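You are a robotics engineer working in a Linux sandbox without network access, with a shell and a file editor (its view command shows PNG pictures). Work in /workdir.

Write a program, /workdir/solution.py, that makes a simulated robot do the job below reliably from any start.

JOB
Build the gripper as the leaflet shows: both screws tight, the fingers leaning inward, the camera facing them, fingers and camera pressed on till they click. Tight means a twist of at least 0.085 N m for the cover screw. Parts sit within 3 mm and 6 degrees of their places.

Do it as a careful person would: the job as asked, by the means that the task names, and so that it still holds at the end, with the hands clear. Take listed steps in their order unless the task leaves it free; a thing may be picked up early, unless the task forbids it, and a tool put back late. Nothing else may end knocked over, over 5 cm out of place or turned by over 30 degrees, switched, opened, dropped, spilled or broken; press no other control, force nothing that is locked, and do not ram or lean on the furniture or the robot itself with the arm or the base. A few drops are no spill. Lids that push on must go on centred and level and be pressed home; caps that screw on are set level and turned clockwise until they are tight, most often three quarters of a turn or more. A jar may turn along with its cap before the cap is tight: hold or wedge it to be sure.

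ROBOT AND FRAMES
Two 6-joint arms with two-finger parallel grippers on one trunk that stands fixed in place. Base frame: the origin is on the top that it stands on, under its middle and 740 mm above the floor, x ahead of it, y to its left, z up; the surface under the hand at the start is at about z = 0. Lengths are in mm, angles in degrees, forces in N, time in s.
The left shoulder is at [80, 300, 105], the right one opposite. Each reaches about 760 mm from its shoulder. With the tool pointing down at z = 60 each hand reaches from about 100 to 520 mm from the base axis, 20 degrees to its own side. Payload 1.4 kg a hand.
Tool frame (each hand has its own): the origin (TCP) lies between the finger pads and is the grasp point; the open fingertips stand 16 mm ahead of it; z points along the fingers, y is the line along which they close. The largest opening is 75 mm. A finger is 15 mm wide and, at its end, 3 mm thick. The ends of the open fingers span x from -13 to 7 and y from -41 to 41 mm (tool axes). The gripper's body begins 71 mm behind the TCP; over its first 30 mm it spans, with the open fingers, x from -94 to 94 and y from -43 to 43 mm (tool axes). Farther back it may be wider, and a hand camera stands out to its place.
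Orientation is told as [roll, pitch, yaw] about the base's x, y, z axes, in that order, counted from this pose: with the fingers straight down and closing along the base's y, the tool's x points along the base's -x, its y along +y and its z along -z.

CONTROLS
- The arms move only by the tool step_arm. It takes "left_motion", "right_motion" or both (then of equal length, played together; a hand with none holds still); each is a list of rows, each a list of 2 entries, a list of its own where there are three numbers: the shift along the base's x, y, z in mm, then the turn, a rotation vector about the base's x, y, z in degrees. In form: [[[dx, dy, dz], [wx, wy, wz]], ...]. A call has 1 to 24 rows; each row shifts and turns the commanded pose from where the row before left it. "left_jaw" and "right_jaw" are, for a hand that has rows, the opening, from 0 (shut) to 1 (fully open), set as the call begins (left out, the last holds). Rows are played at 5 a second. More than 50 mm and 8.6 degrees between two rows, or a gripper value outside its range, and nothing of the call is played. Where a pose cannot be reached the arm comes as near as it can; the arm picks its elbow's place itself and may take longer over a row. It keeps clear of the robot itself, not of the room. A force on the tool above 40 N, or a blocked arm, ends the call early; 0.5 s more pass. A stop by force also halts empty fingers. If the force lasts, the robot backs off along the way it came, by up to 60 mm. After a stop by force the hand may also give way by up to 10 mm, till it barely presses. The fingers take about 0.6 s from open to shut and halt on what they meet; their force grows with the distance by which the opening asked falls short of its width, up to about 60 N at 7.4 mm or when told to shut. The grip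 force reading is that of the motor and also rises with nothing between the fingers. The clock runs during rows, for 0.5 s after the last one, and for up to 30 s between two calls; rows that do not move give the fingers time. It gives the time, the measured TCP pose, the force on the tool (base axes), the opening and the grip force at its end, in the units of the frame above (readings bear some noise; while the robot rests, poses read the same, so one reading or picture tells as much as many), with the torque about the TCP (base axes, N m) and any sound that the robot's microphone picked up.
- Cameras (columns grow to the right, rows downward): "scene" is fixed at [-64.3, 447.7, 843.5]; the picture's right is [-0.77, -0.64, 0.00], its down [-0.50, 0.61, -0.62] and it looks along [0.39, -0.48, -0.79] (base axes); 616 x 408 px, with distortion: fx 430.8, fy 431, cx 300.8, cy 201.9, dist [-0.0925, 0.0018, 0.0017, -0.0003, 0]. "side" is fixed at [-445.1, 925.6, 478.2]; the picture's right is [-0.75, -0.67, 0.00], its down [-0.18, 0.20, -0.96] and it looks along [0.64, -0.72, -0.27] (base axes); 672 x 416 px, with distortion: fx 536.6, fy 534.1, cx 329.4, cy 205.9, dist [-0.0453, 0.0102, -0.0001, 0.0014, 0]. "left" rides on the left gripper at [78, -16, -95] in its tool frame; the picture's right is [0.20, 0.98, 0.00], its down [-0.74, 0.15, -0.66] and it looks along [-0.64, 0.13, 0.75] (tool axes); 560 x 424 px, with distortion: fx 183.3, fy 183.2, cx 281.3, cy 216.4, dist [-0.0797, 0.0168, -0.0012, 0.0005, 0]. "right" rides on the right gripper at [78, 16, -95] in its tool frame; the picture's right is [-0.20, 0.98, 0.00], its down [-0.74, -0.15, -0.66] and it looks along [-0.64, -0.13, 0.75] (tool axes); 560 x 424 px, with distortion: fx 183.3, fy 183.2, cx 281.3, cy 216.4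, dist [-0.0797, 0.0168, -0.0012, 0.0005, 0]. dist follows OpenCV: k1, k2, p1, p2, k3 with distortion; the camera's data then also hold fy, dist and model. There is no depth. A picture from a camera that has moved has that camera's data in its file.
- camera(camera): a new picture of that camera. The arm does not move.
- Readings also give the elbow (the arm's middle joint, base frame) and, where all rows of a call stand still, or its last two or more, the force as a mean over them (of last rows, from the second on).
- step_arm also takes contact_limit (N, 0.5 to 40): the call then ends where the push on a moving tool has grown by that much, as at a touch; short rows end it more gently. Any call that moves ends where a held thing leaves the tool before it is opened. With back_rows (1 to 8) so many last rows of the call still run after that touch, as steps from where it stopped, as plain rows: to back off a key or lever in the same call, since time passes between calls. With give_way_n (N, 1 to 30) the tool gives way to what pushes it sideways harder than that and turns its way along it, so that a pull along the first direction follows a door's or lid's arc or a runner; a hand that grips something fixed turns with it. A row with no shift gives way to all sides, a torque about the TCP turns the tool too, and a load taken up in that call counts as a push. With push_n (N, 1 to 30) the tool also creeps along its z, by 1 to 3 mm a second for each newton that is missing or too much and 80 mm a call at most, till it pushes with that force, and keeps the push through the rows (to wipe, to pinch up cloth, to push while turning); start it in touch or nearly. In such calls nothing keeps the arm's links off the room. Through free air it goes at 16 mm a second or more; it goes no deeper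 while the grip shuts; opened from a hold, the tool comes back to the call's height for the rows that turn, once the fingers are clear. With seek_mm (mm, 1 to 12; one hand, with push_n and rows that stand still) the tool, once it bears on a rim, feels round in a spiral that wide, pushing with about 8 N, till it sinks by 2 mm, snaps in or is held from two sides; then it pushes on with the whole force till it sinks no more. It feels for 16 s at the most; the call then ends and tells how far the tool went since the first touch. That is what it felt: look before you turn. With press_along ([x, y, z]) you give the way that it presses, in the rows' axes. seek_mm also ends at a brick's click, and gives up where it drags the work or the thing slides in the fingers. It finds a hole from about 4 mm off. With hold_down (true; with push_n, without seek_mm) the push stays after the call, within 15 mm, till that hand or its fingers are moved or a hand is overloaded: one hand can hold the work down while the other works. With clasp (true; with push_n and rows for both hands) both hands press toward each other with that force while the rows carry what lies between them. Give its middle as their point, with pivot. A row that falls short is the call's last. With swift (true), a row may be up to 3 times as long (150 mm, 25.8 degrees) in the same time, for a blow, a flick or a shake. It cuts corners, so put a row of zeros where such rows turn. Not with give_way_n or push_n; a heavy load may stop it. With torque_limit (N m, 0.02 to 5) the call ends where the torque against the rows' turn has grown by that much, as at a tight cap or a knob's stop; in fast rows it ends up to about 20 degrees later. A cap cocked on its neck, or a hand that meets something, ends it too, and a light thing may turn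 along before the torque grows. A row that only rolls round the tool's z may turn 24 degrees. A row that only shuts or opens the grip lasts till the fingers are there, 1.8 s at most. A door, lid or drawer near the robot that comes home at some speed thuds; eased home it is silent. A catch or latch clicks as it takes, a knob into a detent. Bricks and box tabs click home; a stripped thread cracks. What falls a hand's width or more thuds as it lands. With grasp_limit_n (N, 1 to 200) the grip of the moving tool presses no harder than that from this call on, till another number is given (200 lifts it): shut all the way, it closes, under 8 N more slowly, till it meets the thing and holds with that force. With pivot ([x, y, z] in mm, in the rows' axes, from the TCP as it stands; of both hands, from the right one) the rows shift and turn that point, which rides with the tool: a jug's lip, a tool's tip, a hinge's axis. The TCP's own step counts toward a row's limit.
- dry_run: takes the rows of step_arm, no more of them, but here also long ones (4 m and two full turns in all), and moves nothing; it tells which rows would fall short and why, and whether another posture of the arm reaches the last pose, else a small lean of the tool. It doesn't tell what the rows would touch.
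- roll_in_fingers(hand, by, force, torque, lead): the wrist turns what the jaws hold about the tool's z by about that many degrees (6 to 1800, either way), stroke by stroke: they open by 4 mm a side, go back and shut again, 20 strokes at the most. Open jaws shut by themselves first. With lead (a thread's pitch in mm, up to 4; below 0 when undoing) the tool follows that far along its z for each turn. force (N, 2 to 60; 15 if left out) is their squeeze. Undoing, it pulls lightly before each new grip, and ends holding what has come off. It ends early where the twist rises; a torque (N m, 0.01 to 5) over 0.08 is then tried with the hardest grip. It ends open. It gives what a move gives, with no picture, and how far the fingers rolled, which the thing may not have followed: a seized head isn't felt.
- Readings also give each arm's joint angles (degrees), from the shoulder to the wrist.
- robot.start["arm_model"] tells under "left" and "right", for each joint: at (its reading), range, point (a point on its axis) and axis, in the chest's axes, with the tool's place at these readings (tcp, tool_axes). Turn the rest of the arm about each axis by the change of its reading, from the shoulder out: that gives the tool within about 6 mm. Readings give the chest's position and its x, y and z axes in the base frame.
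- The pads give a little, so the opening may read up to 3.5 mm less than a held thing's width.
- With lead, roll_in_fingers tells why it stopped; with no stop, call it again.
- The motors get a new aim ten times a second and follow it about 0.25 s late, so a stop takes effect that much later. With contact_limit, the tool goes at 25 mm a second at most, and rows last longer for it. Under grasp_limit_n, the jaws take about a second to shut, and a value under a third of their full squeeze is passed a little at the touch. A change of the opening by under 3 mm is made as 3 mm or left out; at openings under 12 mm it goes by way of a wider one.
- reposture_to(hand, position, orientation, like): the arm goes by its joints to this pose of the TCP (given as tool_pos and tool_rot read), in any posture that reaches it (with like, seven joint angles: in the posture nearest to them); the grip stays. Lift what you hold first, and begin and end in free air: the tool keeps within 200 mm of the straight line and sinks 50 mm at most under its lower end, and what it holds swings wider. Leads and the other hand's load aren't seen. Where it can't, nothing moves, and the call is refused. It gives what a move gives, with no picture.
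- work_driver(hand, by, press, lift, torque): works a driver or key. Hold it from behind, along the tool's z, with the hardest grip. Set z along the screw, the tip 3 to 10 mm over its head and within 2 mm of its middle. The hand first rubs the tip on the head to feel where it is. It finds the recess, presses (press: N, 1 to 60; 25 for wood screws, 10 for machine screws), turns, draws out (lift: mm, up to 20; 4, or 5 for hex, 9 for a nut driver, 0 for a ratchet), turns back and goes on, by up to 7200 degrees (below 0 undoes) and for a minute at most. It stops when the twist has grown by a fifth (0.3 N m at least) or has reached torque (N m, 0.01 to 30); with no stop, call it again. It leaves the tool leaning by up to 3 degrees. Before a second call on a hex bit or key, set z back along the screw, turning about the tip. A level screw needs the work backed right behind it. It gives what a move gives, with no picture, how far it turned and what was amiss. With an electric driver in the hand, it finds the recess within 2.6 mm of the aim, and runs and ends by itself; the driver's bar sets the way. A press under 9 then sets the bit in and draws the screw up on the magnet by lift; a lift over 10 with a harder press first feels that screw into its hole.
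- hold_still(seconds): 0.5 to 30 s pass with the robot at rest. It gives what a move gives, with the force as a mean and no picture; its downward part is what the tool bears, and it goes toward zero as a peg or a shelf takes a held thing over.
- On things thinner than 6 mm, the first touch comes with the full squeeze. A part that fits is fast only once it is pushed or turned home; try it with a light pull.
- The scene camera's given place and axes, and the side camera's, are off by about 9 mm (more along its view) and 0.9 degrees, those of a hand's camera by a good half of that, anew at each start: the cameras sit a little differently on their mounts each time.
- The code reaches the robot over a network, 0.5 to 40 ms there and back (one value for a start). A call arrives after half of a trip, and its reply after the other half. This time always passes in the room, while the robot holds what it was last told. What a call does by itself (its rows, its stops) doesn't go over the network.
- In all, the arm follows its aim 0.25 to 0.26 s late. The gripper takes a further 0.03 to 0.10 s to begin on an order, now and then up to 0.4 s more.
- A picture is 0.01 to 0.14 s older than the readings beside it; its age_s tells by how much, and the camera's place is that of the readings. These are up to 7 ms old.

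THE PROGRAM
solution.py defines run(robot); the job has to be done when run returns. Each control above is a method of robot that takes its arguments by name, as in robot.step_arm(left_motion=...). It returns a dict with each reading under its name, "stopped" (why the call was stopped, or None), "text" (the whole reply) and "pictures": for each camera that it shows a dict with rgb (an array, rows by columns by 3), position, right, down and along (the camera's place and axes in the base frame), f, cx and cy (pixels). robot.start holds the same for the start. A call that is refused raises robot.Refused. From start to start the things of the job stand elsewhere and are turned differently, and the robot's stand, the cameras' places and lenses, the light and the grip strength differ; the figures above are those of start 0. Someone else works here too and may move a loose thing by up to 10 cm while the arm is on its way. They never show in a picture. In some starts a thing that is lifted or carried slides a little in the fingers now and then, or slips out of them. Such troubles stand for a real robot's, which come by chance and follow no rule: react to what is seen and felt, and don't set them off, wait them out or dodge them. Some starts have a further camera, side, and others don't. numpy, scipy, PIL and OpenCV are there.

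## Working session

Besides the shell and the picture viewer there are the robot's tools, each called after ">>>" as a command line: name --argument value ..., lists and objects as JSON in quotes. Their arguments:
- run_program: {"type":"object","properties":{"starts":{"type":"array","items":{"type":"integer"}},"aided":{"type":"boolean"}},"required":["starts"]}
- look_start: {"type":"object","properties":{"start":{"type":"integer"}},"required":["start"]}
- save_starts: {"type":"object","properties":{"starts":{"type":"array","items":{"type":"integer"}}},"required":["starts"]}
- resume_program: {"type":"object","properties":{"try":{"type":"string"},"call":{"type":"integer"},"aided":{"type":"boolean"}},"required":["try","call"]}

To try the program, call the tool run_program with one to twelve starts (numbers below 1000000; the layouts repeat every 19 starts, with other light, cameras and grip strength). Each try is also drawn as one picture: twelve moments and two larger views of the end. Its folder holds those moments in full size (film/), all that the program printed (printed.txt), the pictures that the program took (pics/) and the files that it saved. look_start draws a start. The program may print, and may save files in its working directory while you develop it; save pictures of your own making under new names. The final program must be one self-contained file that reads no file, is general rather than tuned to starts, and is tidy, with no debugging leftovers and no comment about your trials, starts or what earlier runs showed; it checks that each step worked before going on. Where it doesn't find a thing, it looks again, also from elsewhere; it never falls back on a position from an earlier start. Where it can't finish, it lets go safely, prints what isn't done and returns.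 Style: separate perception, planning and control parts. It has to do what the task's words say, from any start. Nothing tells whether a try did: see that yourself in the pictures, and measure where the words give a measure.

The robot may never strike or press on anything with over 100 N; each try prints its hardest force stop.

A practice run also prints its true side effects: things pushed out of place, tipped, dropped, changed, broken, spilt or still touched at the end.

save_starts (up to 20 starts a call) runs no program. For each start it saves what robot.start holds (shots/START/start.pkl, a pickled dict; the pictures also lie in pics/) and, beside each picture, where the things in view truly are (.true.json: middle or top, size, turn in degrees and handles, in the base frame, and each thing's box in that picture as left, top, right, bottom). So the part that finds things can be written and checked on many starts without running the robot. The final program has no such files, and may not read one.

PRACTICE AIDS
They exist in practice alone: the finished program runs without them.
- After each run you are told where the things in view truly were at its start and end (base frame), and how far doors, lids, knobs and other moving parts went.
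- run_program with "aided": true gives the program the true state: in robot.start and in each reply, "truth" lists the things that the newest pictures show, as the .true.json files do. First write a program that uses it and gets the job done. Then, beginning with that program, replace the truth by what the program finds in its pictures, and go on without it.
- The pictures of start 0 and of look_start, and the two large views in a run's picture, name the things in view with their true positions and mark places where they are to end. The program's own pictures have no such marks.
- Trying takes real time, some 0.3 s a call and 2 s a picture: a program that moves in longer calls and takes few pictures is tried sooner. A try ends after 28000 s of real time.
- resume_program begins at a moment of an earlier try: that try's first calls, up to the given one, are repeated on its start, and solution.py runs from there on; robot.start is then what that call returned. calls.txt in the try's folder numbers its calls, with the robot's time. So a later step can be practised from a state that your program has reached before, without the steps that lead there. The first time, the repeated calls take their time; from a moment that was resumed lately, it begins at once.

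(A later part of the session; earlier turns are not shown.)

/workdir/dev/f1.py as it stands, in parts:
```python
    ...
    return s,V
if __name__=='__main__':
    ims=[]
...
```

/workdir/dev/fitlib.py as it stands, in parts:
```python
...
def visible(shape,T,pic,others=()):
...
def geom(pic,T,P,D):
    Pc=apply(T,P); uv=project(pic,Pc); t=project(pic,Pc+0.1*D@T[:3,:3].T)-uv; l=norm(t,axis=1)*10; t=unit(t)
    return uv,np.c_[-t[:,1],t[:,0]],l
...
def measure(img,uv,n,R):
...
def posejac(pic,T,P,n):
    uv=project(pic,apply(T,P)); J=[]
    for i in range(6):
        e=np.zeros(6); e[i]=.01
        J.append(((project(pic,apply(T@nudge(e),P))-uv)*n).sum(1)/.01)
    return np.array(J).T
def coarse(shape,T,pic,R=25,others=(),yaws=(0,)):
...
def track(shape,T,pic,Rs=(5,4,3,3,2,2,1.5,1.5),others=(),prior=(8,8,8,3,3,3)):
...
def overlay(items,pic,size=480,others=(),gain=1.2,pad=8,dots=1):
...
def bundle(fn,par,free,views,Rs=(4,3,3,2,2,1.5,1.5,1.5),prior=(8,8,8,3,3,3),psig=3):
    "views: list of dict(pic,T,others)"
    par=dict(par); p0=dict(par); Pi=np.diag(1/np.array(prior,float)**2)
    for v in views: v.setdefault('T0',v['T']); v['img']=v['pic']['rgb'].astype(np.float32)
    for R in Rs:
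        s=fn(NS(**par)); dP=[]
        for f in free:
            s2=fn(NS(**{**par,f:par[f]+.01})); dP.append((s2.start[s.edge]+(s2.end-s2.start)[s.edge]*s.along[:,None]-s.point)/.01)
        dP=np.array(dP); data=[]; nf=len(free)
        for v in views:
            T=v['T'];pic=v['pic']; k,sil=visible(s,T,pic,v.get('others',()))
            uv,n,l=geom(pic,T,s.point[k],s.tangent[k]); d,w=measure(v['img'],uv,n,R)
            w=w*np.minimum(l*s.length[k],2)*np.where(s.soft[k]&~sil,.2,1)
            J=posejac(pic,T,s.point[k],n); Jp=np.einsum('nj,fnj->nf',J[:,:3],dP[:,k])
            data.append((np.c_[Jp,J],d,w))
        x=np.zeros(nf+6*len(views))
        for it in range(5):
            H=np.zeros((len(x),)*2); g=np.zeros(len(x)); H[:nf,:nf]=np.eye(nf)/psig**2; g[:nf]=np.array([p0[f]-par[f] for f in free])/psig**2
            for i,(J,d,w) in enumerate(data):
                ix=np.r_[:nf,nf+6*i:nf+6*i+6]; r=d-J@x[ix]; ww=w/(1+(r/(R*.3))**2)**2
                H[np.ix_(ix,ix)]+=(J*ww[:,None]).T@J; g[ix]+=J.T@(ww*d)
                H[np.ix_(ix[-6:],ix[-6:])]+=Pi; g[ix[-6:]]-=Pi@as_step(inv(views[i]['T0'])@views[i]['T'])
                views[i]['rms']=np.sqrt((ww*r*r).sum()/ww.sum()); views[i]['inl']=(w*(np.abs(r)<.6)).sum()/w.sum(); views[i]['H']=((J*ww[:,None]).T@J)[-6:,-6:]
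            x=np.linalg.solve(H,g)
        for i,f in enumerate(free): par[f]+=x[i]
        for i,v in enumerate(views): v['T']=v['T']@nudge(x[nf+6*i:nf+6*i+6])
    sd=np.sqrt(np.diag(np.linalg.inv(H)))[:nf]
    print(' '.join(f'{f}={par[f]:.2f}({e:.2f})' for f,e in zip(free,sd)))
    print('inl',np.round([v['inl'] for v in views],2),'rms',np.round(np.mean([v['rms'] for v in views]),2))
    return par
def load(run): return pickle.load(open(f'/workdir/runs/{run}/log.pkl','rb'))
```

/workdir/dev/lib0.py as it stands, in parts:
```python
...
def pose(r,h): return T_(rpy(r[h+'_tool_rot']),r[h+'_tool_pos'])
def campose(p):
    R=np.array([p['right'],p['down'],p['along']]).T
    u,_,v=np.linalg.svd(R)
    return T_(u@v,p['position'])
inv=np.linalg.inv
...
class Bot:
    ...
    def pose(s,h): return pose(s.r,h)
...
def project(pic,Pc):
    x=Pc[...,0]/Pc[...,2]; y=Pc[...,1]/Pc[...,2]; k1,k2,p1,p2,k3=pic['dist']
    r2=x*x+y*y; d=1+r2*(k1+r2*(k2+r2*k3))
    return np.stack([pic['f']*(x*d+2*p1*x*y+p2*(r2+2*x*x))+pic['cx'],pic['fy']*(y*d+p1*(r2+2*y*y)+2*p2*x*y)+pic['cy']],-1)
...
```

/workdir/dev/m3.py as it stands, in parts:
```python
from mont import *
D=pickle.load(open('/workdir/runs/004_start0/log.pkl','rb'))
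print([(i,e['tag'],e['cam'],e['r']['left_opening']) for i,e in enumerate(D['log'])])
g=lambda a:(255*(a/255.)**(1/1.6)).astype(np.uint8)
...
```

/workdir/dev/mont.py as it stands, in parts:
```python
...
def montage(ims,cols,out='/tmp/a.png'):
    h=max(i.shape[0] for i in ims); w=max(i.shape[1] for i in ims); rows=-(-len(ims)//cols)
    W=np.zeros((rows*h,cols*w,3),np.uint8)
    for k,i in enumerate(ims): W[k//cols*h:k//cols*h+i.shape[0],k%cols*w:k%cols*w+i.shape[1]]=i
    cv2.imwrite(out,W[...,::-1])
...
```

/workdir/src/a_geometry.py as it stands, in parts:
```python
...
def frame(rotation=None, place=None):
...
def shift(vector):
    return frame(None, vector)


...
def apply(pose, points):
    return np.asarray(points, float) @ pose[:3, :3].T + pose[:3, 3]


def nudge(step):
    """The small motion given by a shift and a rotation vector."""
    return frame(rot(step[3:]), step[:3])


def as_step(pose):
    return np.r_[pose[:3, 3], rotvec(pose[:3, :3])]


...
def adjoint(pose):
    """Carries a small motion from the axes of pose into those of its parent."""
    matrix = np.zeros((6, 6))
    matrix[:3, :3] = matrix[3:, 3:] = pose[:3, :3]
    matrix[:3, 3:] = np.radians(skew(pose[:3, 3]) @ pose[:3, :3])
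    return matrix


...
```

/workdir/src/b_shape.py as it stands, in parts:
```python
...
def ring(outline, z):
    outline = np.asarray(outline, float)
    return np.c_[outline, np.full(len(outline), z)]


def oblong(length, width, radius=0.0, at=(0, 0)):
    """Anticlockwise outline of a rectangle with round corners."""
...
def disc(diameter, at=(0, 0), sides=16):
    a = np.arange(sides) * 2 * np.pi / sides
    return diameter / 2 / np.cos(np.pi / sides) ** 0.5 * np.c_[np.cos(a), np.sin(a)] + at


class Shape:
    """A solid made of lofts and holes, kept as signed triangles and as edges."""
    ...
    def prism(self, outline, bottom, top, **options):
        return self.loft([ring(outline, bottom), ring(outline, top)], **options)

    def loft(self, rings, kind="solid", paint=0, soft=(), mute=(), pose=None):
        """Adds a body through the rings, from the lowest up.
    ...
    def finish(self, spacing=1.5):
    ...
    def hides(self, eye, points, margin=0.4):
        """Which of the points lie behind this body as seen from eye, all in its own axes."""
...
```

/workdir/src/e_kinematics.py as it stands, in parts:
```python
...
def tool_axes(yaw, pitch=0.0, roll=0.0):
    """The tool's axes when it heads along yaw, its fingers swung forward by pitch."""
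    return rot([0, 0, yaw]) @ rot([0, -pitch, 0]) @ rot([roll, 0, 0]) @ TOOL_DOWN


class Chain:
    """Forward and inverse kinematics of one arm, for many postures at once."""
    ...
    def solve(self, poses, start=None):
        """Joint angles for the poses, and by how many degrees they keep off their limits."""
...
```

View /tmp/a.png

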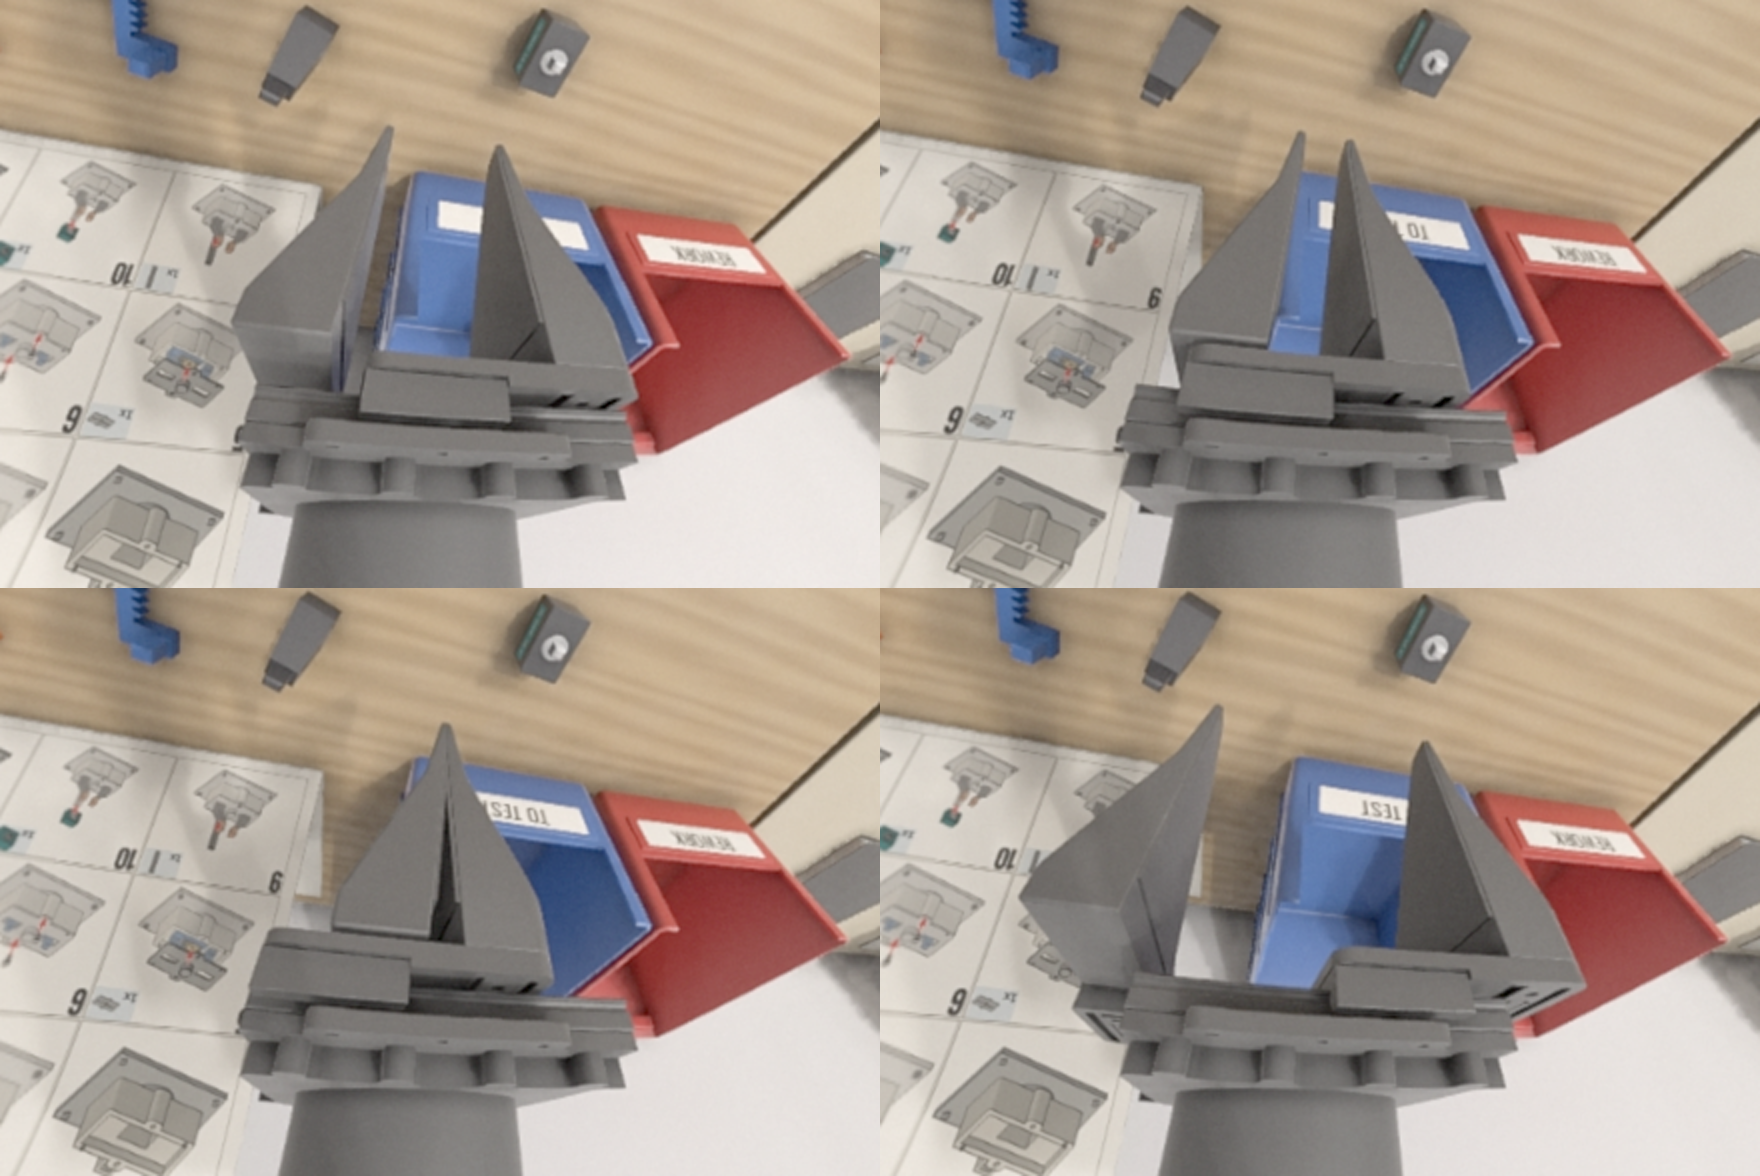

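```bash
cd /workdir
cat show_true.py; python - <<'E'
import json,glob,numpy as np,cv2
im=np.full((900,1300,3),255,np.uint8)
P=lambda x,y:(int(650-y),int(750-x))
col={'gripper motor':(0,0,0),'drive pinion':(0,160,200),'toothed slide':(255,0,0),'slotted cover':(128,128,128),'cover screw':(200,0,200),'gripper finger':(0,100,0),'fingertip':(0,100,255),'wrist camera':(160,160,0),'camera post':(0,0,255)}
for s in range(19):
    seen={}
    for f in glob.glob(f'/workdir/shots/{s}/pics/*.true.json'):
        d=json.load(open(f)); d=d if isinstance(d,list) else d.get('things',d)
        for t in d: seen[(t['name'],tuple(t['centre']))]=t
    print(s,len([k for k in seen if k[0] in col]),end='; ')
    for (n,c),t in seen.items():
        if n in col: cv2.circle(im,P(*c[:2]),6,col[n],-1); cv2.putText(im,str(s),P(c[0],c[1]-6),0,.35,col[n])
for y in(300,-300):
    cv2.circle(im,P(60,y),50,(0,0,0),2)
    for r in(150,450,550): cv2.circle(im,P(60,y),r,(200,200,200),1)
cv2.circle(im,P(0,0),50,(0,0,0),2)
for i,(n,c) in enumerate(col.items()): cv2.putText(im,n,(10,20+18*i),0,.5,c)
cv2.imwrite('/tmp/a.png',im)
E
```

```text
import json,glob,sys,pickle
for s in range(19):
    seen={}
    for f in glob.glob(f'shots/{s}/pics/*.true.json'):
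        for t in json.load(open(f))['things']:
            seen[(t['name'],tuple(t['centre']))]=t
    print('---',s)
    if s<2:
        for k,t in sorted(seen.items()): print('  ',{a:b for a,b in t.items() if a!='box'})
    else:
        print('; '.join(f"{t['name']} {[int(v) for v in t['centre']]} {t['yaw']:.0f}" for k,t in sorted(seen.items())))
d=pickle.load(open('shots/0/start.pkl','rb'))
for k,v in d.items():
    if k!='pictures': print(k,v)
0 13; 1 13; 2 13; 3 13; 4 13; 5 13; 6 12; 7 13; 8 13; 9 13; 10 13; 11 13; 12 13; 13 11; 14 13; 15 13; 16 13; 17 12; 18 12; 
```

View /tmp/a.png

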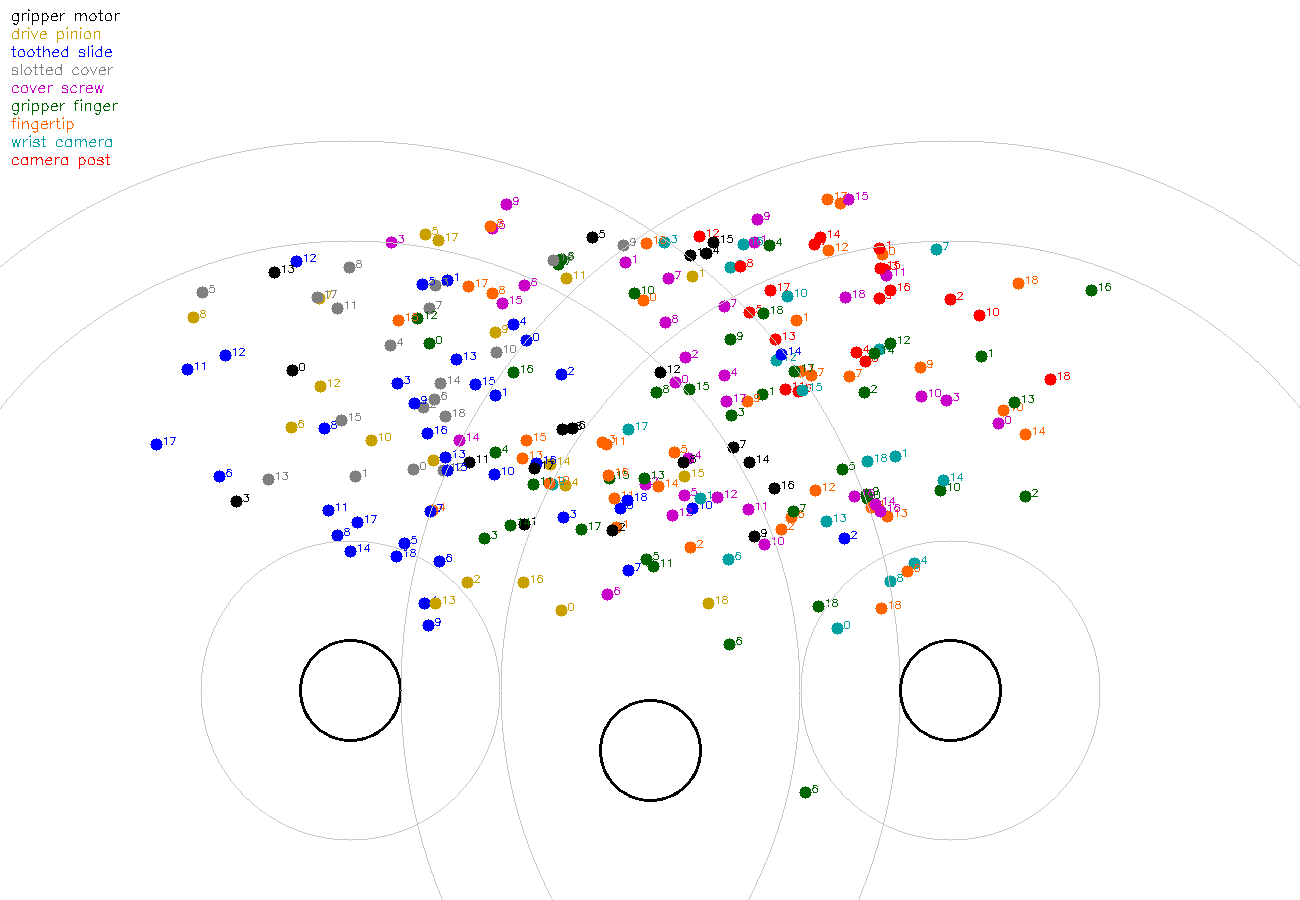

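```bash
cd /workdir; python - <<'E'
import json,glob
for s in range(19):
    seen={}
    for f in glob.glob(f'/workdir/shots/{s}/pics/*.true.json'):
        for t in json.load(open(f))['things']: seen[(t['name'],tuple(t['centre']))]=t
    for (n,c),t in seen.items():
        if (t['tilt']>2 and 'key' not in n) or (s==6 and 'finger' in n) or (t['foot_top_z'][0]>1 and n not in('camera post','t-handle hex key')): print(s,{k:v for k,v in t.items() if k!='box'})
E
cd dev; python - <<'E'
from mont import *
ims=[cv2.imread(f'/workdir/shots/{s}/pics/'+sorted(f for f in __import__('os').listdir(f'/workdir/shots/{s}/pics') if f.endswith('scene.png'))[0])[...,::-1] for s in (6,9,13,15,17,18)]
montage(ims,3)
E
```

```text
0 {'name': 'cover screw', 'centre': [368.0, -25.0, 17.0], 'size': [10.0, 10.0, 18.0], 'yaw': -172.0, 'tilt': 0, 'foot_top_z': [8.0, 26.0]}
2 {'name': 'cover screw', 'centre': [393.0, -35.0, 17.0], 'size': [10.0, 10.0, 18.0], 'yaw': -143.0, 'tilt': 0, 'foot_top_z': [8.0, 26.0]}
6 {'name': 'fingertip', 'centre': [179.0, -257.0, 12.0], 'size': [14.0, 18.0, 23.0], 'yaw': -5.0, 'tilt': 0, 'foot_top_z': [0.0, 23.0]}
6 {'name': 'fingertip', 'centre': [233.0, -141.0, 12.0], 'size': [14.0, 18.0, 23.0], 'yaw': 83.0, 'tilt': 0, 'foot_top_z': [0.0, 23.0]}
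6 {'name': 'gripper finger', 'centre': [106.0, -79.0, 30.0], 'size': [34.0, 22.0, 60.0], 'yaw': 27.0, 'tilt': 0, 'foot_top_z': [0.0, 60.0]}
6 {'name': 'gripper finger', 'centre': [-42.0, -155.0, 30.0], 'size': [34.0, 22.0, 60.0], 'yaw': -156.0, 'tilt': 0, 'foot_top_z': [0.0, 60.0]}
15 {'name': 'cover screw', 'centre': [447.0, 148.0, 17.0], 'size': [10.0, 10.0, 18.0], 'yaw': 62.0, 'tilt': 0, 'foot_top_z': [8.0, 26.0]}
```

View /tmp/a.png

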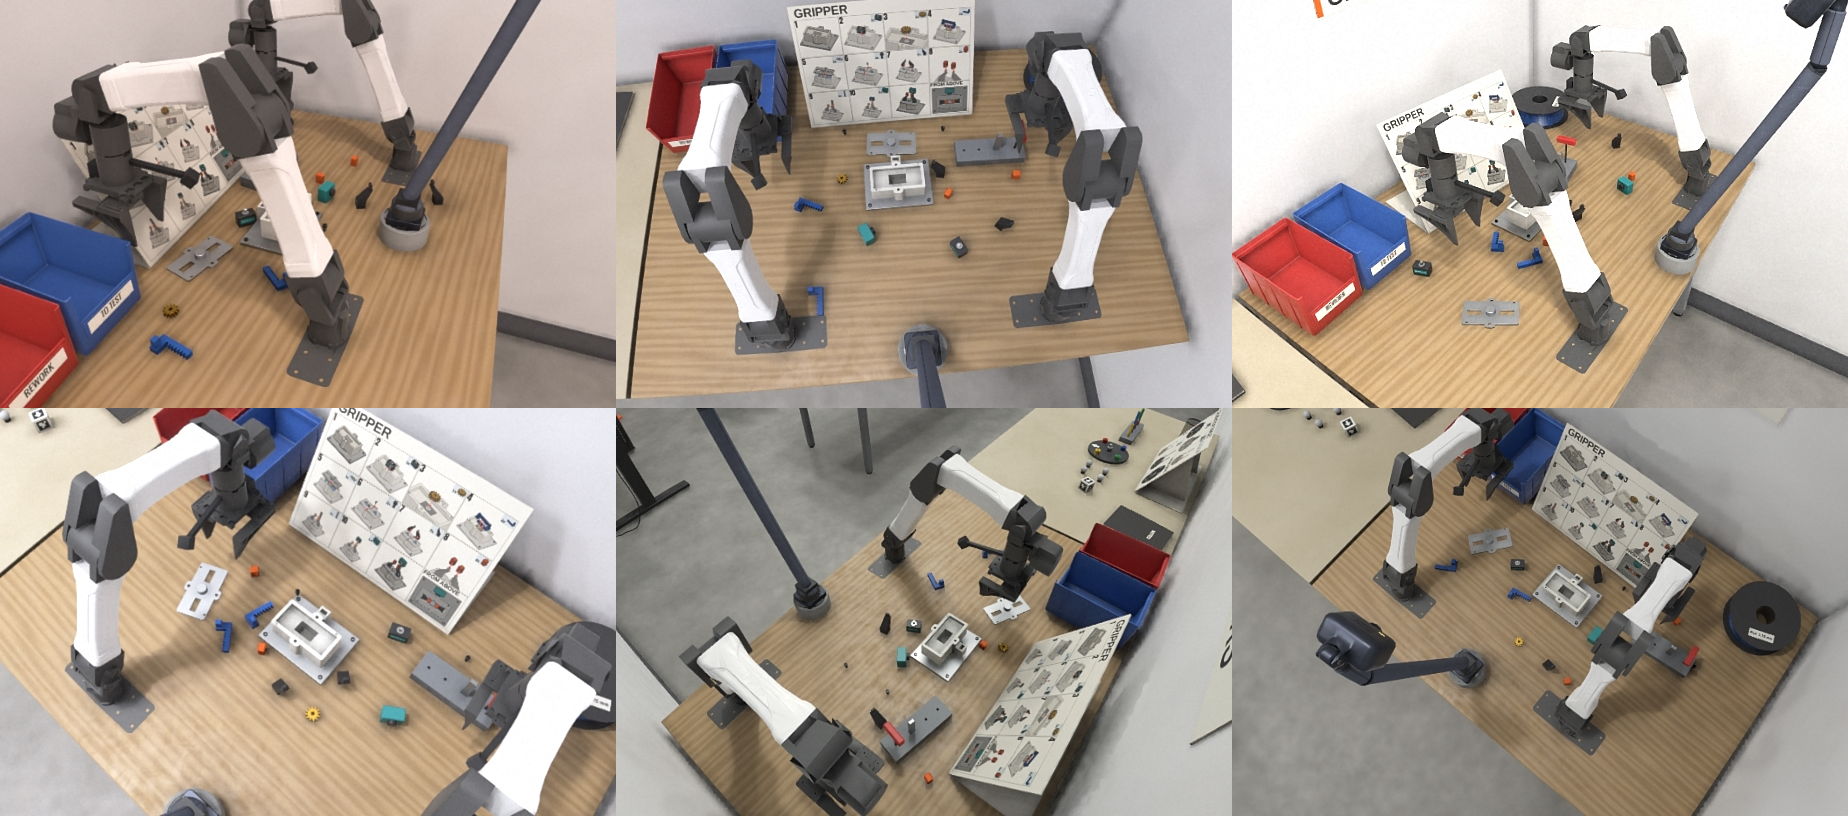

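```bash
cd /workdir/dev; cat > fing.py <<'E'
from fitlib import *
import glob
np.set_printoptions(suppress=True,linewidth=170,precision=2)
ZS=[13,0,-13,-32,-51]
# per level: front x, front inner y, front outer y, rear x, rear inner y
P0=dict(zt=13.,zk=-13.)
for i,(xf,yi,yo,xr,yr) in enumerate([(4.3,0,2,-6,0),(5,0.2,3.7,-14,0),(5.8,.8,5.7,-24,0),(4.6,2.2,14,-44,0),(3.3,3.5,23,-70,0)]):
    P0.update({f'xf{i}':xf,f'yi{i}':yi,f'yo{i}':yo,f'xr{i}':xr,f'yr{i}':yr})
def jaw(p,side):
    d=vars(p); rings=[]
    for i,z in enumerate([p.zt,0,p.zk,-32,-51]):
        o=np.array([[d[f'xf{i}'],d[f'yi{i}']],[d[f'xf{i}'],d[f'yo{i}']],[d[f'xr{i}'],d[f'yo{i}']],[d[f'xr{i}'],d[f'yr{i}']]])*[1,side]
        rings.append(ring(o[::side],z))
    return Shape().loft(rings[::-1],mute=(0,1,2,3)).finish(1.5)
def nominal(st,h): return inv(toolpose(st,h))@campose(st['pictures'][h])
def fit(views,par,free,Rs=(5,4,3,3,2,2,1.5,1.5),psig=2):
    "views: dict(pic,op,g); groups: X0"
    groups=sorted({v['g'] for v in views}); X={g:[v for v in views if v['g']==g][0]['X'] for g in groups}; X0={g:[v for v in views if v['g']==g][0]['X0'] for g in groups}
    p0=dict(par); par=dict(par); nf=len(free); Pi=np.diag(1/np.array([3,3,5,.5,.5,.5])**2)
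    for R in Rs:
        S={k:jaw(NS(**par),k) for k in(1,-1)}; dP={}
        for k,s in S.items():
            L=[]
            for f in free:
                s2=jaw(NS(**{**par,f:par[f]+.01}),k); L.append((s2.start[s.edge]+(s2.end-s2.start)[s.edge]*s.along[:,None]-s.point)/.01)
            dP[k]=np.array(L).reshape(nf,len(s.point),3)
        data=[]
        for v in views:
            img=v['pic']['rgb'].astype(np.float32); Xi=inv(X[v['g']])
            for k,s in S.items():
                T=Xi@shift([0,k*v['op']/2,0]); i,sil=visible(s,T,v['pic'],[(S[-k],Xi@shift([0,-k*v['op']/2,0]))]); ok=s.point[i,2]>-46; i=i[ok]; sil=sil[ok]
                uv,n,l=geom(v['pic'],T,s.point[i],s.tangent[i]); d,w=measure(img,uv,n,R); w=w*np.minimum(l*s.length[i],2)*np.where(sil,1,.5)
                J=posejac(v['pic'],T,s.point[i],n); Jp=np.einsum('nj,fnj->nf',J[:,:3],dP[k][:,i])
                data.append((np.c_[Jp,-J@adjoint(inv(T))],d,w,groups.index(v['g'])))
        x=np.zeros(nf+6*len(groups))
        for it in range(5):
            H=np.zeros((len(x),)*2); g=np.zeros(len(x)); H[:nf,:nf]=np.eye(nf)/psig**2; g[:nf]=np.array([p0[f]-par[f] for f in free])/psig**2; rs=[]
            for J,d,w,i in data:
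                ix=np.r_[:nf,nf+6*i:nf+6*i+6]; r=d-J@x[ix]; ww=w/(1+(r/(R*.3))**2)**2; H[np.ix_(ix,ix)]+=(J*ww[:,None]).T@J; g[ix]+=J.T@(ww*d); rs.append(((ww*r*r).sum()/ww.sum(),(w*(abs(r)<.6)).sum()/w.sum()))
            for i,gr in enumerate(groups):
                ix=np.r_[nf+6*i:nf+6*i+6]; H[np.ix_(ix,ix)]+=Pi; g[ix]-=Pi@as_step(inv(X0[gr])@X[gr])
            x=np.linalg.solve(H,g)
        for i,f in enumerate(free): par[f]+=x[i]
        for i,gr in enumerate(groups): X[gr]=X[gr]@nudge(x[nf+6*i:nf+6*i+6])
    sd=np.sqrt(np.diag(np.linalg.inv(H))); rs=np.array(rs)
    print(' '.join(f'{f}={par[f]:.2f}({e:.2f})' for f,e in zip(free,sd))); print('rms',np.sqrt(rs[:,0].mean()),'inl',rs[:,1].mean(),'sd mount',sd[nf:nf+6])
    for v in views: v['X']=X[v['g']]
    return par,np.array([as_step(inv(X0[g])@X[g]) for g in groups])
def start_view(st,h,g,par):
    pic=st['pictures'][h]; X0=nominal(st,h); op=st[h+'_opening']
    both=Shape()
    for k in(1,-1):
        j=jaw(NS(**par),k); o=np.array([0,k*op/2,0]); both._triangles+=[(a+o,b+o,c+o,n,s) for a,b,c,n,s in j._triangles]; both._edges+=[(a+o,b+o,*r) for a,b,*r in j._edges]
    both.finish(); best=None
    for dz in(-6,0,6):
        T,sc=coarse(both,shift([0,0,dz])@inv(X0),pic,14)
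        if best is None or sc>best[0]: best=(sc,T)
    T=track(both,best[1],pic,(6,5,4,3),prior=(6,6,6,1,1,1))[0]
    return dict(pic=pic,op=op,g=g,X=inv(T),X0=X0)
if __name__=='__main__':
    views=[]
    for s in range(19):
        st=pickle.load(open(f'/workdir/shots/{s}/start.pkl','rb'))
        for h in('left','right'): views.append(start_view(st,h,(s,h),P0))
    for e in load('004_start0')['log']: views.append({**views[0],'pic':e['pic'],'op':e['r']['left_opening']})
    par,M=fit(views,P0,list(P0)); print(M.mean(0),M.std(0)); print(M[:8])
    pickle.dump(par,open('jaw.pkl','wb'))
    S={k:jaw(NS(**par),k) for k in(1,-1)}
    montage([overlay([(S[k],inv(v['X'])@shift([0,k*v['op']/2,0])) for k in S],v['pic'],560,gain=1.5,dots=.8) for v in [views[i] for i in(1,6,9,38,39,41)]],3)
E
time python fing.py
```

```text
zt=14.95(0.48) zk=-11.81(0.52) xf0=6.22(0.47) yi0=-0.06(0.10) yo0=2.73(0.11) xr0=-4.61(0.53) yr0=-0.05(0.09) xf1=6.34(0.46) yi1=-0.05(0.10) yo1=5.33(0.14) xr1=-18.18(0.69) yr1=0.04(0.09) xf2=6.30(0.45) yi2=0.75(0.08) yo2=7.49(0.12) xr2=-29.24(0.59) yr2=0.86(0.09) xf3=6.38(0.45) yi3=1.97(0.09) yo3=15.81(0.24) xr3=-47.85(0.73) yr3=2.18(0.09) xf4=6.18(0.49) yi4=3.27(0.16) yo4=23.97(0.32) xr4=-67.90(1.26) yr4=3.81(0.21)
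rms 0.1493508069142525 inl 0.9384194417590316 sd mount [0.2  0.49 0.5  0.16 0.08 0.05]
[ 0.84  0.39 -1.89 -0.03  0.11 -0.  ] [3.53 3.54 5.76 0.27 0.24 0.3 ]
[[  1.16  -3.25  -3.18  -0.07  -0.31  -0.18]
 [  7.55   1.52  -1.27   0.25   0.19  -0.11]
 [  1.96   0.45   0.46  -0.51  -0.14   0.04]
 [  8.61   5.45 -14.07  -0.46   0.42  -0.29]
 [ -3.13  -0.48   7.53  -0.13  -0.19  -0.02]
 [  0.73  -2.07   1.66   0.1    0.32   0.2 ]
 [ -0.29   4.74  -2.39   0.11  -0.04   0.54]
 [ -4.68   4.77  -2.53  -0.3    0.29  -0.22]]
real	0m5.109s
user	0m4.955s
sys	0m0.641s
```

View /tmp/a.png

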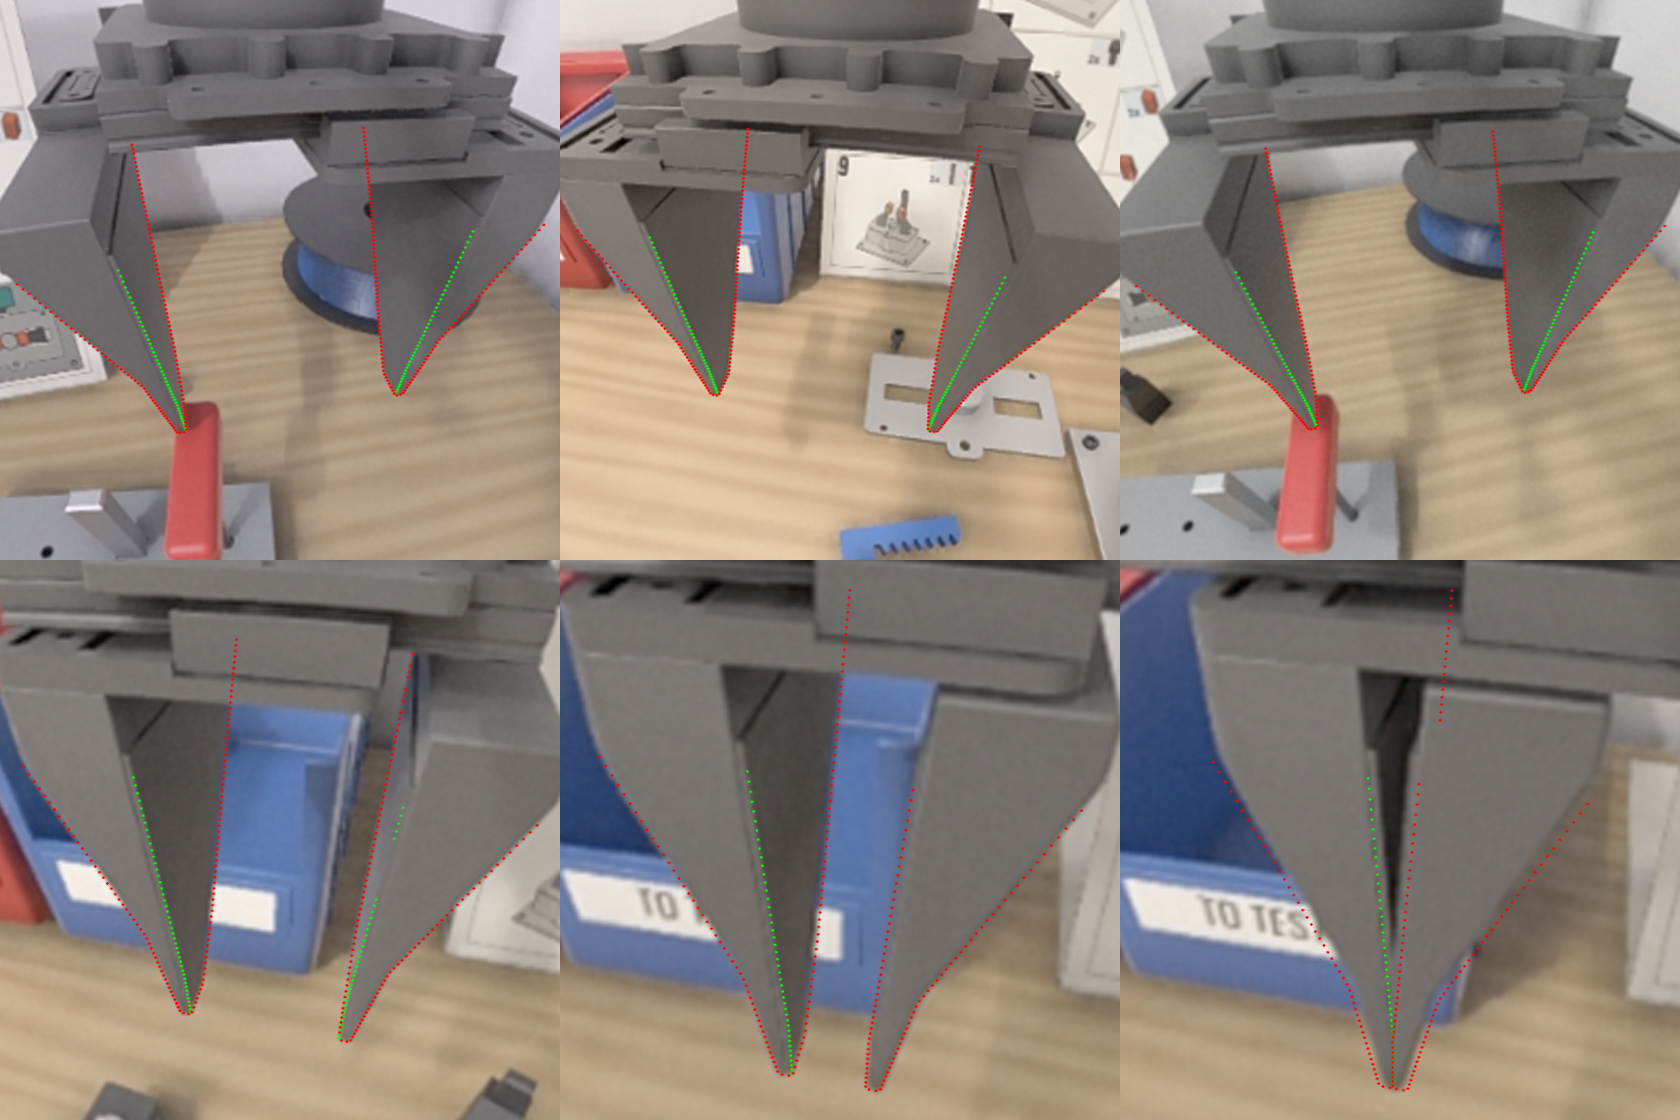

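```bash
cd /workdir
cat > src/c_parts.py <<'E'


# ----------------------------------------------------------------------------
# The parts, and where the leaflet puts them
# ----------------------------------------------------------------------------

WOOD, DARK, PALE, BLUE, TEAL, GOLD, ORANGE, RED = range(8)
TRAY, RIM, LID = 52.05, 62.55, 66.5
FORWARD = frame(rot([90, 0, 0]))


def chamfered(length, width, bottom, top, chamfer, at=(0, 0), radius=0.0):
    outline = oblong(length, width, radius, at)
    return [ring(outline, bottom), ring(outline, top - chamfer),
            ring(oblong(length - 2 * chamfer, width - 2 * chamfer, 0.6 * radius, at), top)]


def eared_outline():
    body, ear = oblong(124, 63, 4), oblong(22, 80, 5.7)
    return np.vstack([body[:4], [[11, 31.5]], ear[:8], [[-11, 31.5]], body[4:12],
                      [[-11, -31.5]], ear[8:], [[11, -31.5]], body[12:]])


def housing_shape():
    shape = Shape().prism(oblong(159.1, 121.2, at=(0, 9.05)), 0, 8, paint=PALE, mute=(0,))
    for x, y in itertools.product((70, -70), (60.05, -41.95)):
        shape.prism(disc(8.5, (x, y), 12), 8, 12, kind="boss", paint=DARK, soft=(1,))
    shape.prism(eared_outline(), 20.1, RIM, paint=PALE)
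    shape.prism(oblong(111, 47.8), TRAY, RIM, kind="pocket", paint=PALE, soft=(0,))
    shape.prism(oblong(40.55, 24.6), 25, TRAY, kind="pocket", paint=PALE, mute=(0,))
    for k in (1, -1):
        shape.prism(disc(6.3, (0, 32 * k), 12), RIM - 10, RIM, kind="pocket", paint=PALE, mute=(0,))
        shape.prism(disc(4.1, (50 * k, 27.5 * k), 8), RIM, RIM + 3.3, kind="boss", paint=PALE, soft=(0, 1))
    shape.prism(oblong(22.15, 18.25, at=(0, 53)), 20.1, TRAY, paint=PALE)
    shape.prism(oblong(14.3, 8.35, at=(0, 53)), 30, TRAY, kind="pocket", paint=PALE, mute=(0,))
    return shape.finish(2.5)


def motor_shape():
    shape = Shape().prism(oblong(40, 24.2, 1.5), 0, 27, paint=DARK)
    shape.prism(disc(14.2), 27, 28.2, kind="boss", paint=PALE, soft=(0,))
    shape.loft(chamfered(6.1, 6.1, 28.2, 38, 1.25), kind="boss", paint=PALE, soft=(1,))
    return shape.finish(1.2)


def pinion_shape():
    tooth = np.array([[9.55, -1.42], [12, -1.46], [14, -0.55], [14, 0.55], [12, 1.46], [9.55, 1.42]])
    outline = np.vstack([tooth @ rot([0, 0, 30 * k])[:2, :2].T for k in range(12)])
    return Shape().prism(outline, 0, 8.9, paint=GOLD).prism(oblong(6.4, 6.4), 0, 8.9, kind="bore", paint=GOLD).finish(1)


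def rack_shape():
    """Its origin lies under the peg."""
    outline = [[-54, -23.5], [8, -23.5], [8, 8.05], [-8, 8.05], [-8, -14.45]]
    for x in -14 - 2 * np.pi * np.arange(7):
        outline += [[x + 2.3, -14.45], [x + 0.67, -10.03], [x - 0.67, -10.03], [max(x - 2.3, -54), -14.45]]
    shape = Shape().prism(outline, 0, 9.9, paint=BLUE)
    return shape.loft(chamfered(10, 12, 9.9, 28, 1.5), kind="boss", paint=BLUE, soft=(1,)).finish(1.2)


def cover_shape():
    shape = Shape().prism(eared_outline(), 0, 3.9, paint=PALE)
    for k in (1, -1):
        for outline in (disc(6.7, (0, 32 * k), 12), disc(4.7, (50 * k, 27.5 * k), 10), oblong(30.9, 13, at=(36 * k, 0))):
            shape.prism(outline, 0, 3.9, kind="bore", paint=PALE)
    knob = [ring(disc(d, sides=24), z) for d, z in ((21.9, 3.9), (21.9, 14.6), (20, 16))]
    return shape.loft(knob, kind="boss", paint=PALE, soft=(0, 1, 2)).finish(2)


def screw_shape():
    shape = Shape().loft([ring(disc(d), z) for d, z in ((4.8, 0), (5.9, 0.6), (5.9, 12))], paint=DARK, soft=(0, 1, 2))
    shape.loft([ring(disc(d), z) for d, z in ((9.9, 12), (9.9, 17.5), (9, 18))], paint=DARK, soft=(1, 2))
    return shape.prism(disc(5.2), 15, 18, kind="pocket", paint=DARK, mute=(0,), soft=(1,)).finish(0.8)


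def finger_shape():
    """Its origin lies under its socket, and it leans toward -x."""
    foot = oblong(20, 22.1)
    shape = Shape().loft([ring(foot, 0), ring(foot, 18.1), ring(oblong(10, 16, at=(-19, 0)), 46.5)], paint=DARK)
    return shape.prism(oblong(6, 10, at=(-19, 0)), 46.5, 60, kind="boss", paint=DARK).finish(1.2)


def tip_shape():
    return Shape().loft(chamfered(14, 18, 0, 23, 2, radius=2), paint=ORANGE, soft=(1, 2)).finish(1)


def post_shape():
    return Shape().loft(chamfered(14, 8, 0, 85, 1.2), paint=PALE, soft=(1,)).finish(1.5)


def camera_shape():
    """Its lens looks along -y."""
    shape = Shape().loft(chamfered(42, 24, 0, 34, 1.5, radius=3), paint=TEAL, soft=(1, 2))
    return shape.prism(disc(17.6, (0, 20.2)), 12, 20, kind="boss", paint=DARK, soft=(1,), pose=FORWARD).finish(1.2)


def holder_shape():
    return Shape().prism(oblong(170, 60), 0, 26, paint=PALE).finish(3)


JAW_PROFILE = np.array([[15.5, -4.3, 0, 2.75], [0.5, -17.9, 0, 5.3], [-11.3, -28.9, 0.8, 7.5],
                        [-31.5, -47.5, 2.1, 15.8], [-50.5, -67.6, 3.5, 24], [-64, -94, 3.5, 24]])
JAW_FRONT = 6.6


def jaw_shape(side):
    """The robot's own finger on that side of the tool, the jaws being shut."""
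    rings = [ring((np.array([[JAW_FRONT, inner], [JAW_FRONT, outer], [rear, outer], [rear, inner]]) * [1, side])[::side], z)
             for z, rear, inner, outer in JAW_PROFILE[::-1]]
    return Shape().loft(rings[1:], paint=DARK, mute=(0, 1, 2, 3)).loft(rings[:2], kind="cover").finish(1.5)


JAWS = {side: jaw_shape(side) for side in (1, -1)}
PALM = Shape().prism(oblong(108, 130, at=(-41, 0)), -180, -61).finish(50)
E
cd dev; cat > env.py <<'E'
import glob as _g
for _f in sorted(_g.glob('/workdir/src/*.py')): exec(compile(open(_f).read(),_f,'exec'))
import pickle
np.set_printoptions(suppress=True,linewidth=170,precision=2)
E
cat > cov.py <<'E'
from env import *
from lib0 import project,campose,pose as toolpose
st=pickle.load(open('/workdir/shots/0/start.pkl','rb'))
X,Y=np.meshgrid(np.arange(-60,580,20),np.arange(-480,540,20)); G=np.c_[X.ravel(),Y.ravel(),np.full(X.size,10)]
wt=np.where(G[:,0]>=100,1,np.where(abs(G[:,1])<220,.3,0))*(np.hypot(G[:,0]-60,abs(G[:,1])-300)>75)*(np.hypot(G[:,0],G[:,1])>70)
C=[]
for h in('left','right'):
    K=Chain(st['arm_model'][h],shift(st['chest position'])); M=inv(toolpose(st,h))@campose(st['pictures'][h]); sg=-1 if h=='left' else 1
    print(K.axis.round(1).tolist(),K.low,K.high)
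    for r,z,p in((220,180,8),(300,180,10),(370,190,18),(260,240,22),(340,240,25)):
        q0,room=K.solve(frame(tool_axes(0,p),K.foot+[r,0,z])); q0=q0[0]; 
        if h=='left': print(r,z,p,q0,room)
        for b in(-30,-10,10,30,50,70):
            for j7 in(-100,-50,0,50,100):
                q=q0.copy(); q[0]=sg*b*K.axis[0,2]; q[5]=j7; T=K.pose(q); Cm=T@M
                if abs(T[1,3])>420 or T[0,3]>410: continue
                P=apply(inv(Cm),G); uv=project(st['pictures'][h],P); ok=(P[:,2]>50)&(np.hypot(P[:,0],P[:,1])<2.2*P[:,2])&(uv[:,0]>15)&(uv[:,0]<545)&(uv[:,1]>15)&(uv[:,1]<410)
                Pt=apply(inv(T),G)
                for s in(JAWS[1],JAWS[-1],PALM): ok&=~s.hides(M[:3,3],Pt)
                D=norm(P,axis=1); ok&=(Cm[2,3]/D>.55)
                C.append((h,(r,z,p,b,j7),ok*np.clip(300/D,0,1)**2,q))
S=np.zeros(len(G)); f=lambda s:(wt*(1-np.exp(-s))).sum()
sel=[]
for i in range(16):
    c=max([c for c in C if c[0]==('left','right')[i%2]],key=lambda c:f(S+c[2])); S+=c[2]; sel.append(c); print(c[:2],c[3],round(f(S)/wt.sum(),3),np.percentile(S[wt==1],[1,5,25,50]))
im=cv2.applyColorMap(np.clip(S.reshape(X.shape)*50,0,255).astype(np.uint8).T[::-1,::-1].copy(),cv2.COLORMAP_TURBO); cv2.imwrite('/tmp/a.png',cv2.resize(im,None,fx=10,fy=10,interpolation=0))
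E
python cov.py
```

```text
[[0.0, 0.0, -1.0], [0.0, 1.0, 0.0], [0.0, 1.0, 0.0], [0.0, 1.0, 0.0], [1.0, -0.0, -0.0], [0.0, 0.0, 1.0]] [-148.  -88.   20.  -88.    2. -118.] [173. 118. 175.  88. 178. 118.]
220 180 8 [ 0.01 -7.7  98.24 81.45 90.    0.01] [6.55]
300 180 10 [ 0.01  7.87 82.6  79.52 90.    0.01] [8.48]
370 190 18 [ 0.   16.89 69.64 75.47 90.    0.01] [12.53]
260 240 22 [ 0.01 -7.57 84.77 80.8  90.    0.01] [7.2]
340 240 25 [ 0.01  6.76 71.3  76.94 90.    0.01] [11.06]
[[0.0, 0.0, 1.0], [-0.0, 1.0, 0.0], [-0.0, 1.0, 0.0], [-0.0, 1.0, 0.0], [-1.0, -0.0, 0.0], [-0.0, 0.0, -1.0]] [-148.  -88.   20.  -88.    2. -118.] [173. 118. 175.  88. 178. 118.]
('left', (300, 180, 10, 50, 50)) [50.    7.87 82.6  79.52 90.   50.  ] 0.236 [0.   0.   0.   0.38]
('right', (300, 180, 10, 30, 50)) [30.    7.86 82.62 79.51 90.   50.  ] 0.392 [0.   0.   0.   0.56]
('left', (220, 180, 8, -10, -100)) [ -10.     -7.7    98.24   81.45   90.   -100.  ] 0.534 [0.   0.   0.53 1.  ]
('right', (220, 180, 8, -10, -100)) [ -10.     -7.71   98.26   81.44   90.   -100.  ] 0.638 [0.   0.41 0.83 1.3 ]
('left', (220, 180, 8, 30, 0)) [30.   -7.7  98.24 81.45 90.    0.  ] 0.71 [0.   0.48 1.   1.49]
('right', (220, 180, 8, 50, 100)) [ 50.    -7.71  98.26  81.44  90.   100.  ] 0.762 [0.   0.6  1.22 1.74]
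('left', (220, 180, 8, -10, 50)) [-10.    -7.7   98.24  81.45  90.    50.  ] 0.807 [0.44 0.64 1.42 1.98]
('right', (220, 180, 8, -10, -100)) [ -10.     -7.71   98.26   81.44   90.   -100.  ] 0.846 [0.51 0.93 1.69 2.39]
('left', (220, 180, 8, 50, 100)) [ 50.    -7.7   98.24  81.45  90.   100.  ] 0.876 [0.58 1.11 1.9  2.49]
('right', (220, 180, 8, 10, 100)) [ 10.    -7.71  98.26  81.44  90.   100.  ] 0.897 [0.58 1.22 2.14 2.91]
('left', (220, 180, 8, -30, 0)) [-30.    -7.7   98.24  81.45  90.     0.  ] 0.919 [1.24 1.5  2.38 3.12]
('right', (340, 240, 25, 70, 100)) [ 70.     6.75  71.31  76.93  89.99 100.  ] 0.933 [1.26 1.6  2.48 3.36]
('left', (300, 180, 10, 10, 0)) [10.    7.87 82.6  79.52 90.    0.  ] 0.944 [1.46 1.74 2.67 3.61]
('right', (300, 180, 10, 10, 50)) [10.    7.86 82.62 79.51 90.   50.  ] 0.954 [1.54 1.95 2.99 3.93]
('left', (260, 240, 22, 70, 100)) [ 70.    -7.57  84.77  80.8   90.   100.  ] 0.962 [1.61 2.02 3.2  4.24]
('right', (300, 180, 10, -10, 50)) [-10.     7.86  82.62  79.51  90.    50.  ] 0.968 [1.62 2.18 3.43 4.49]
```

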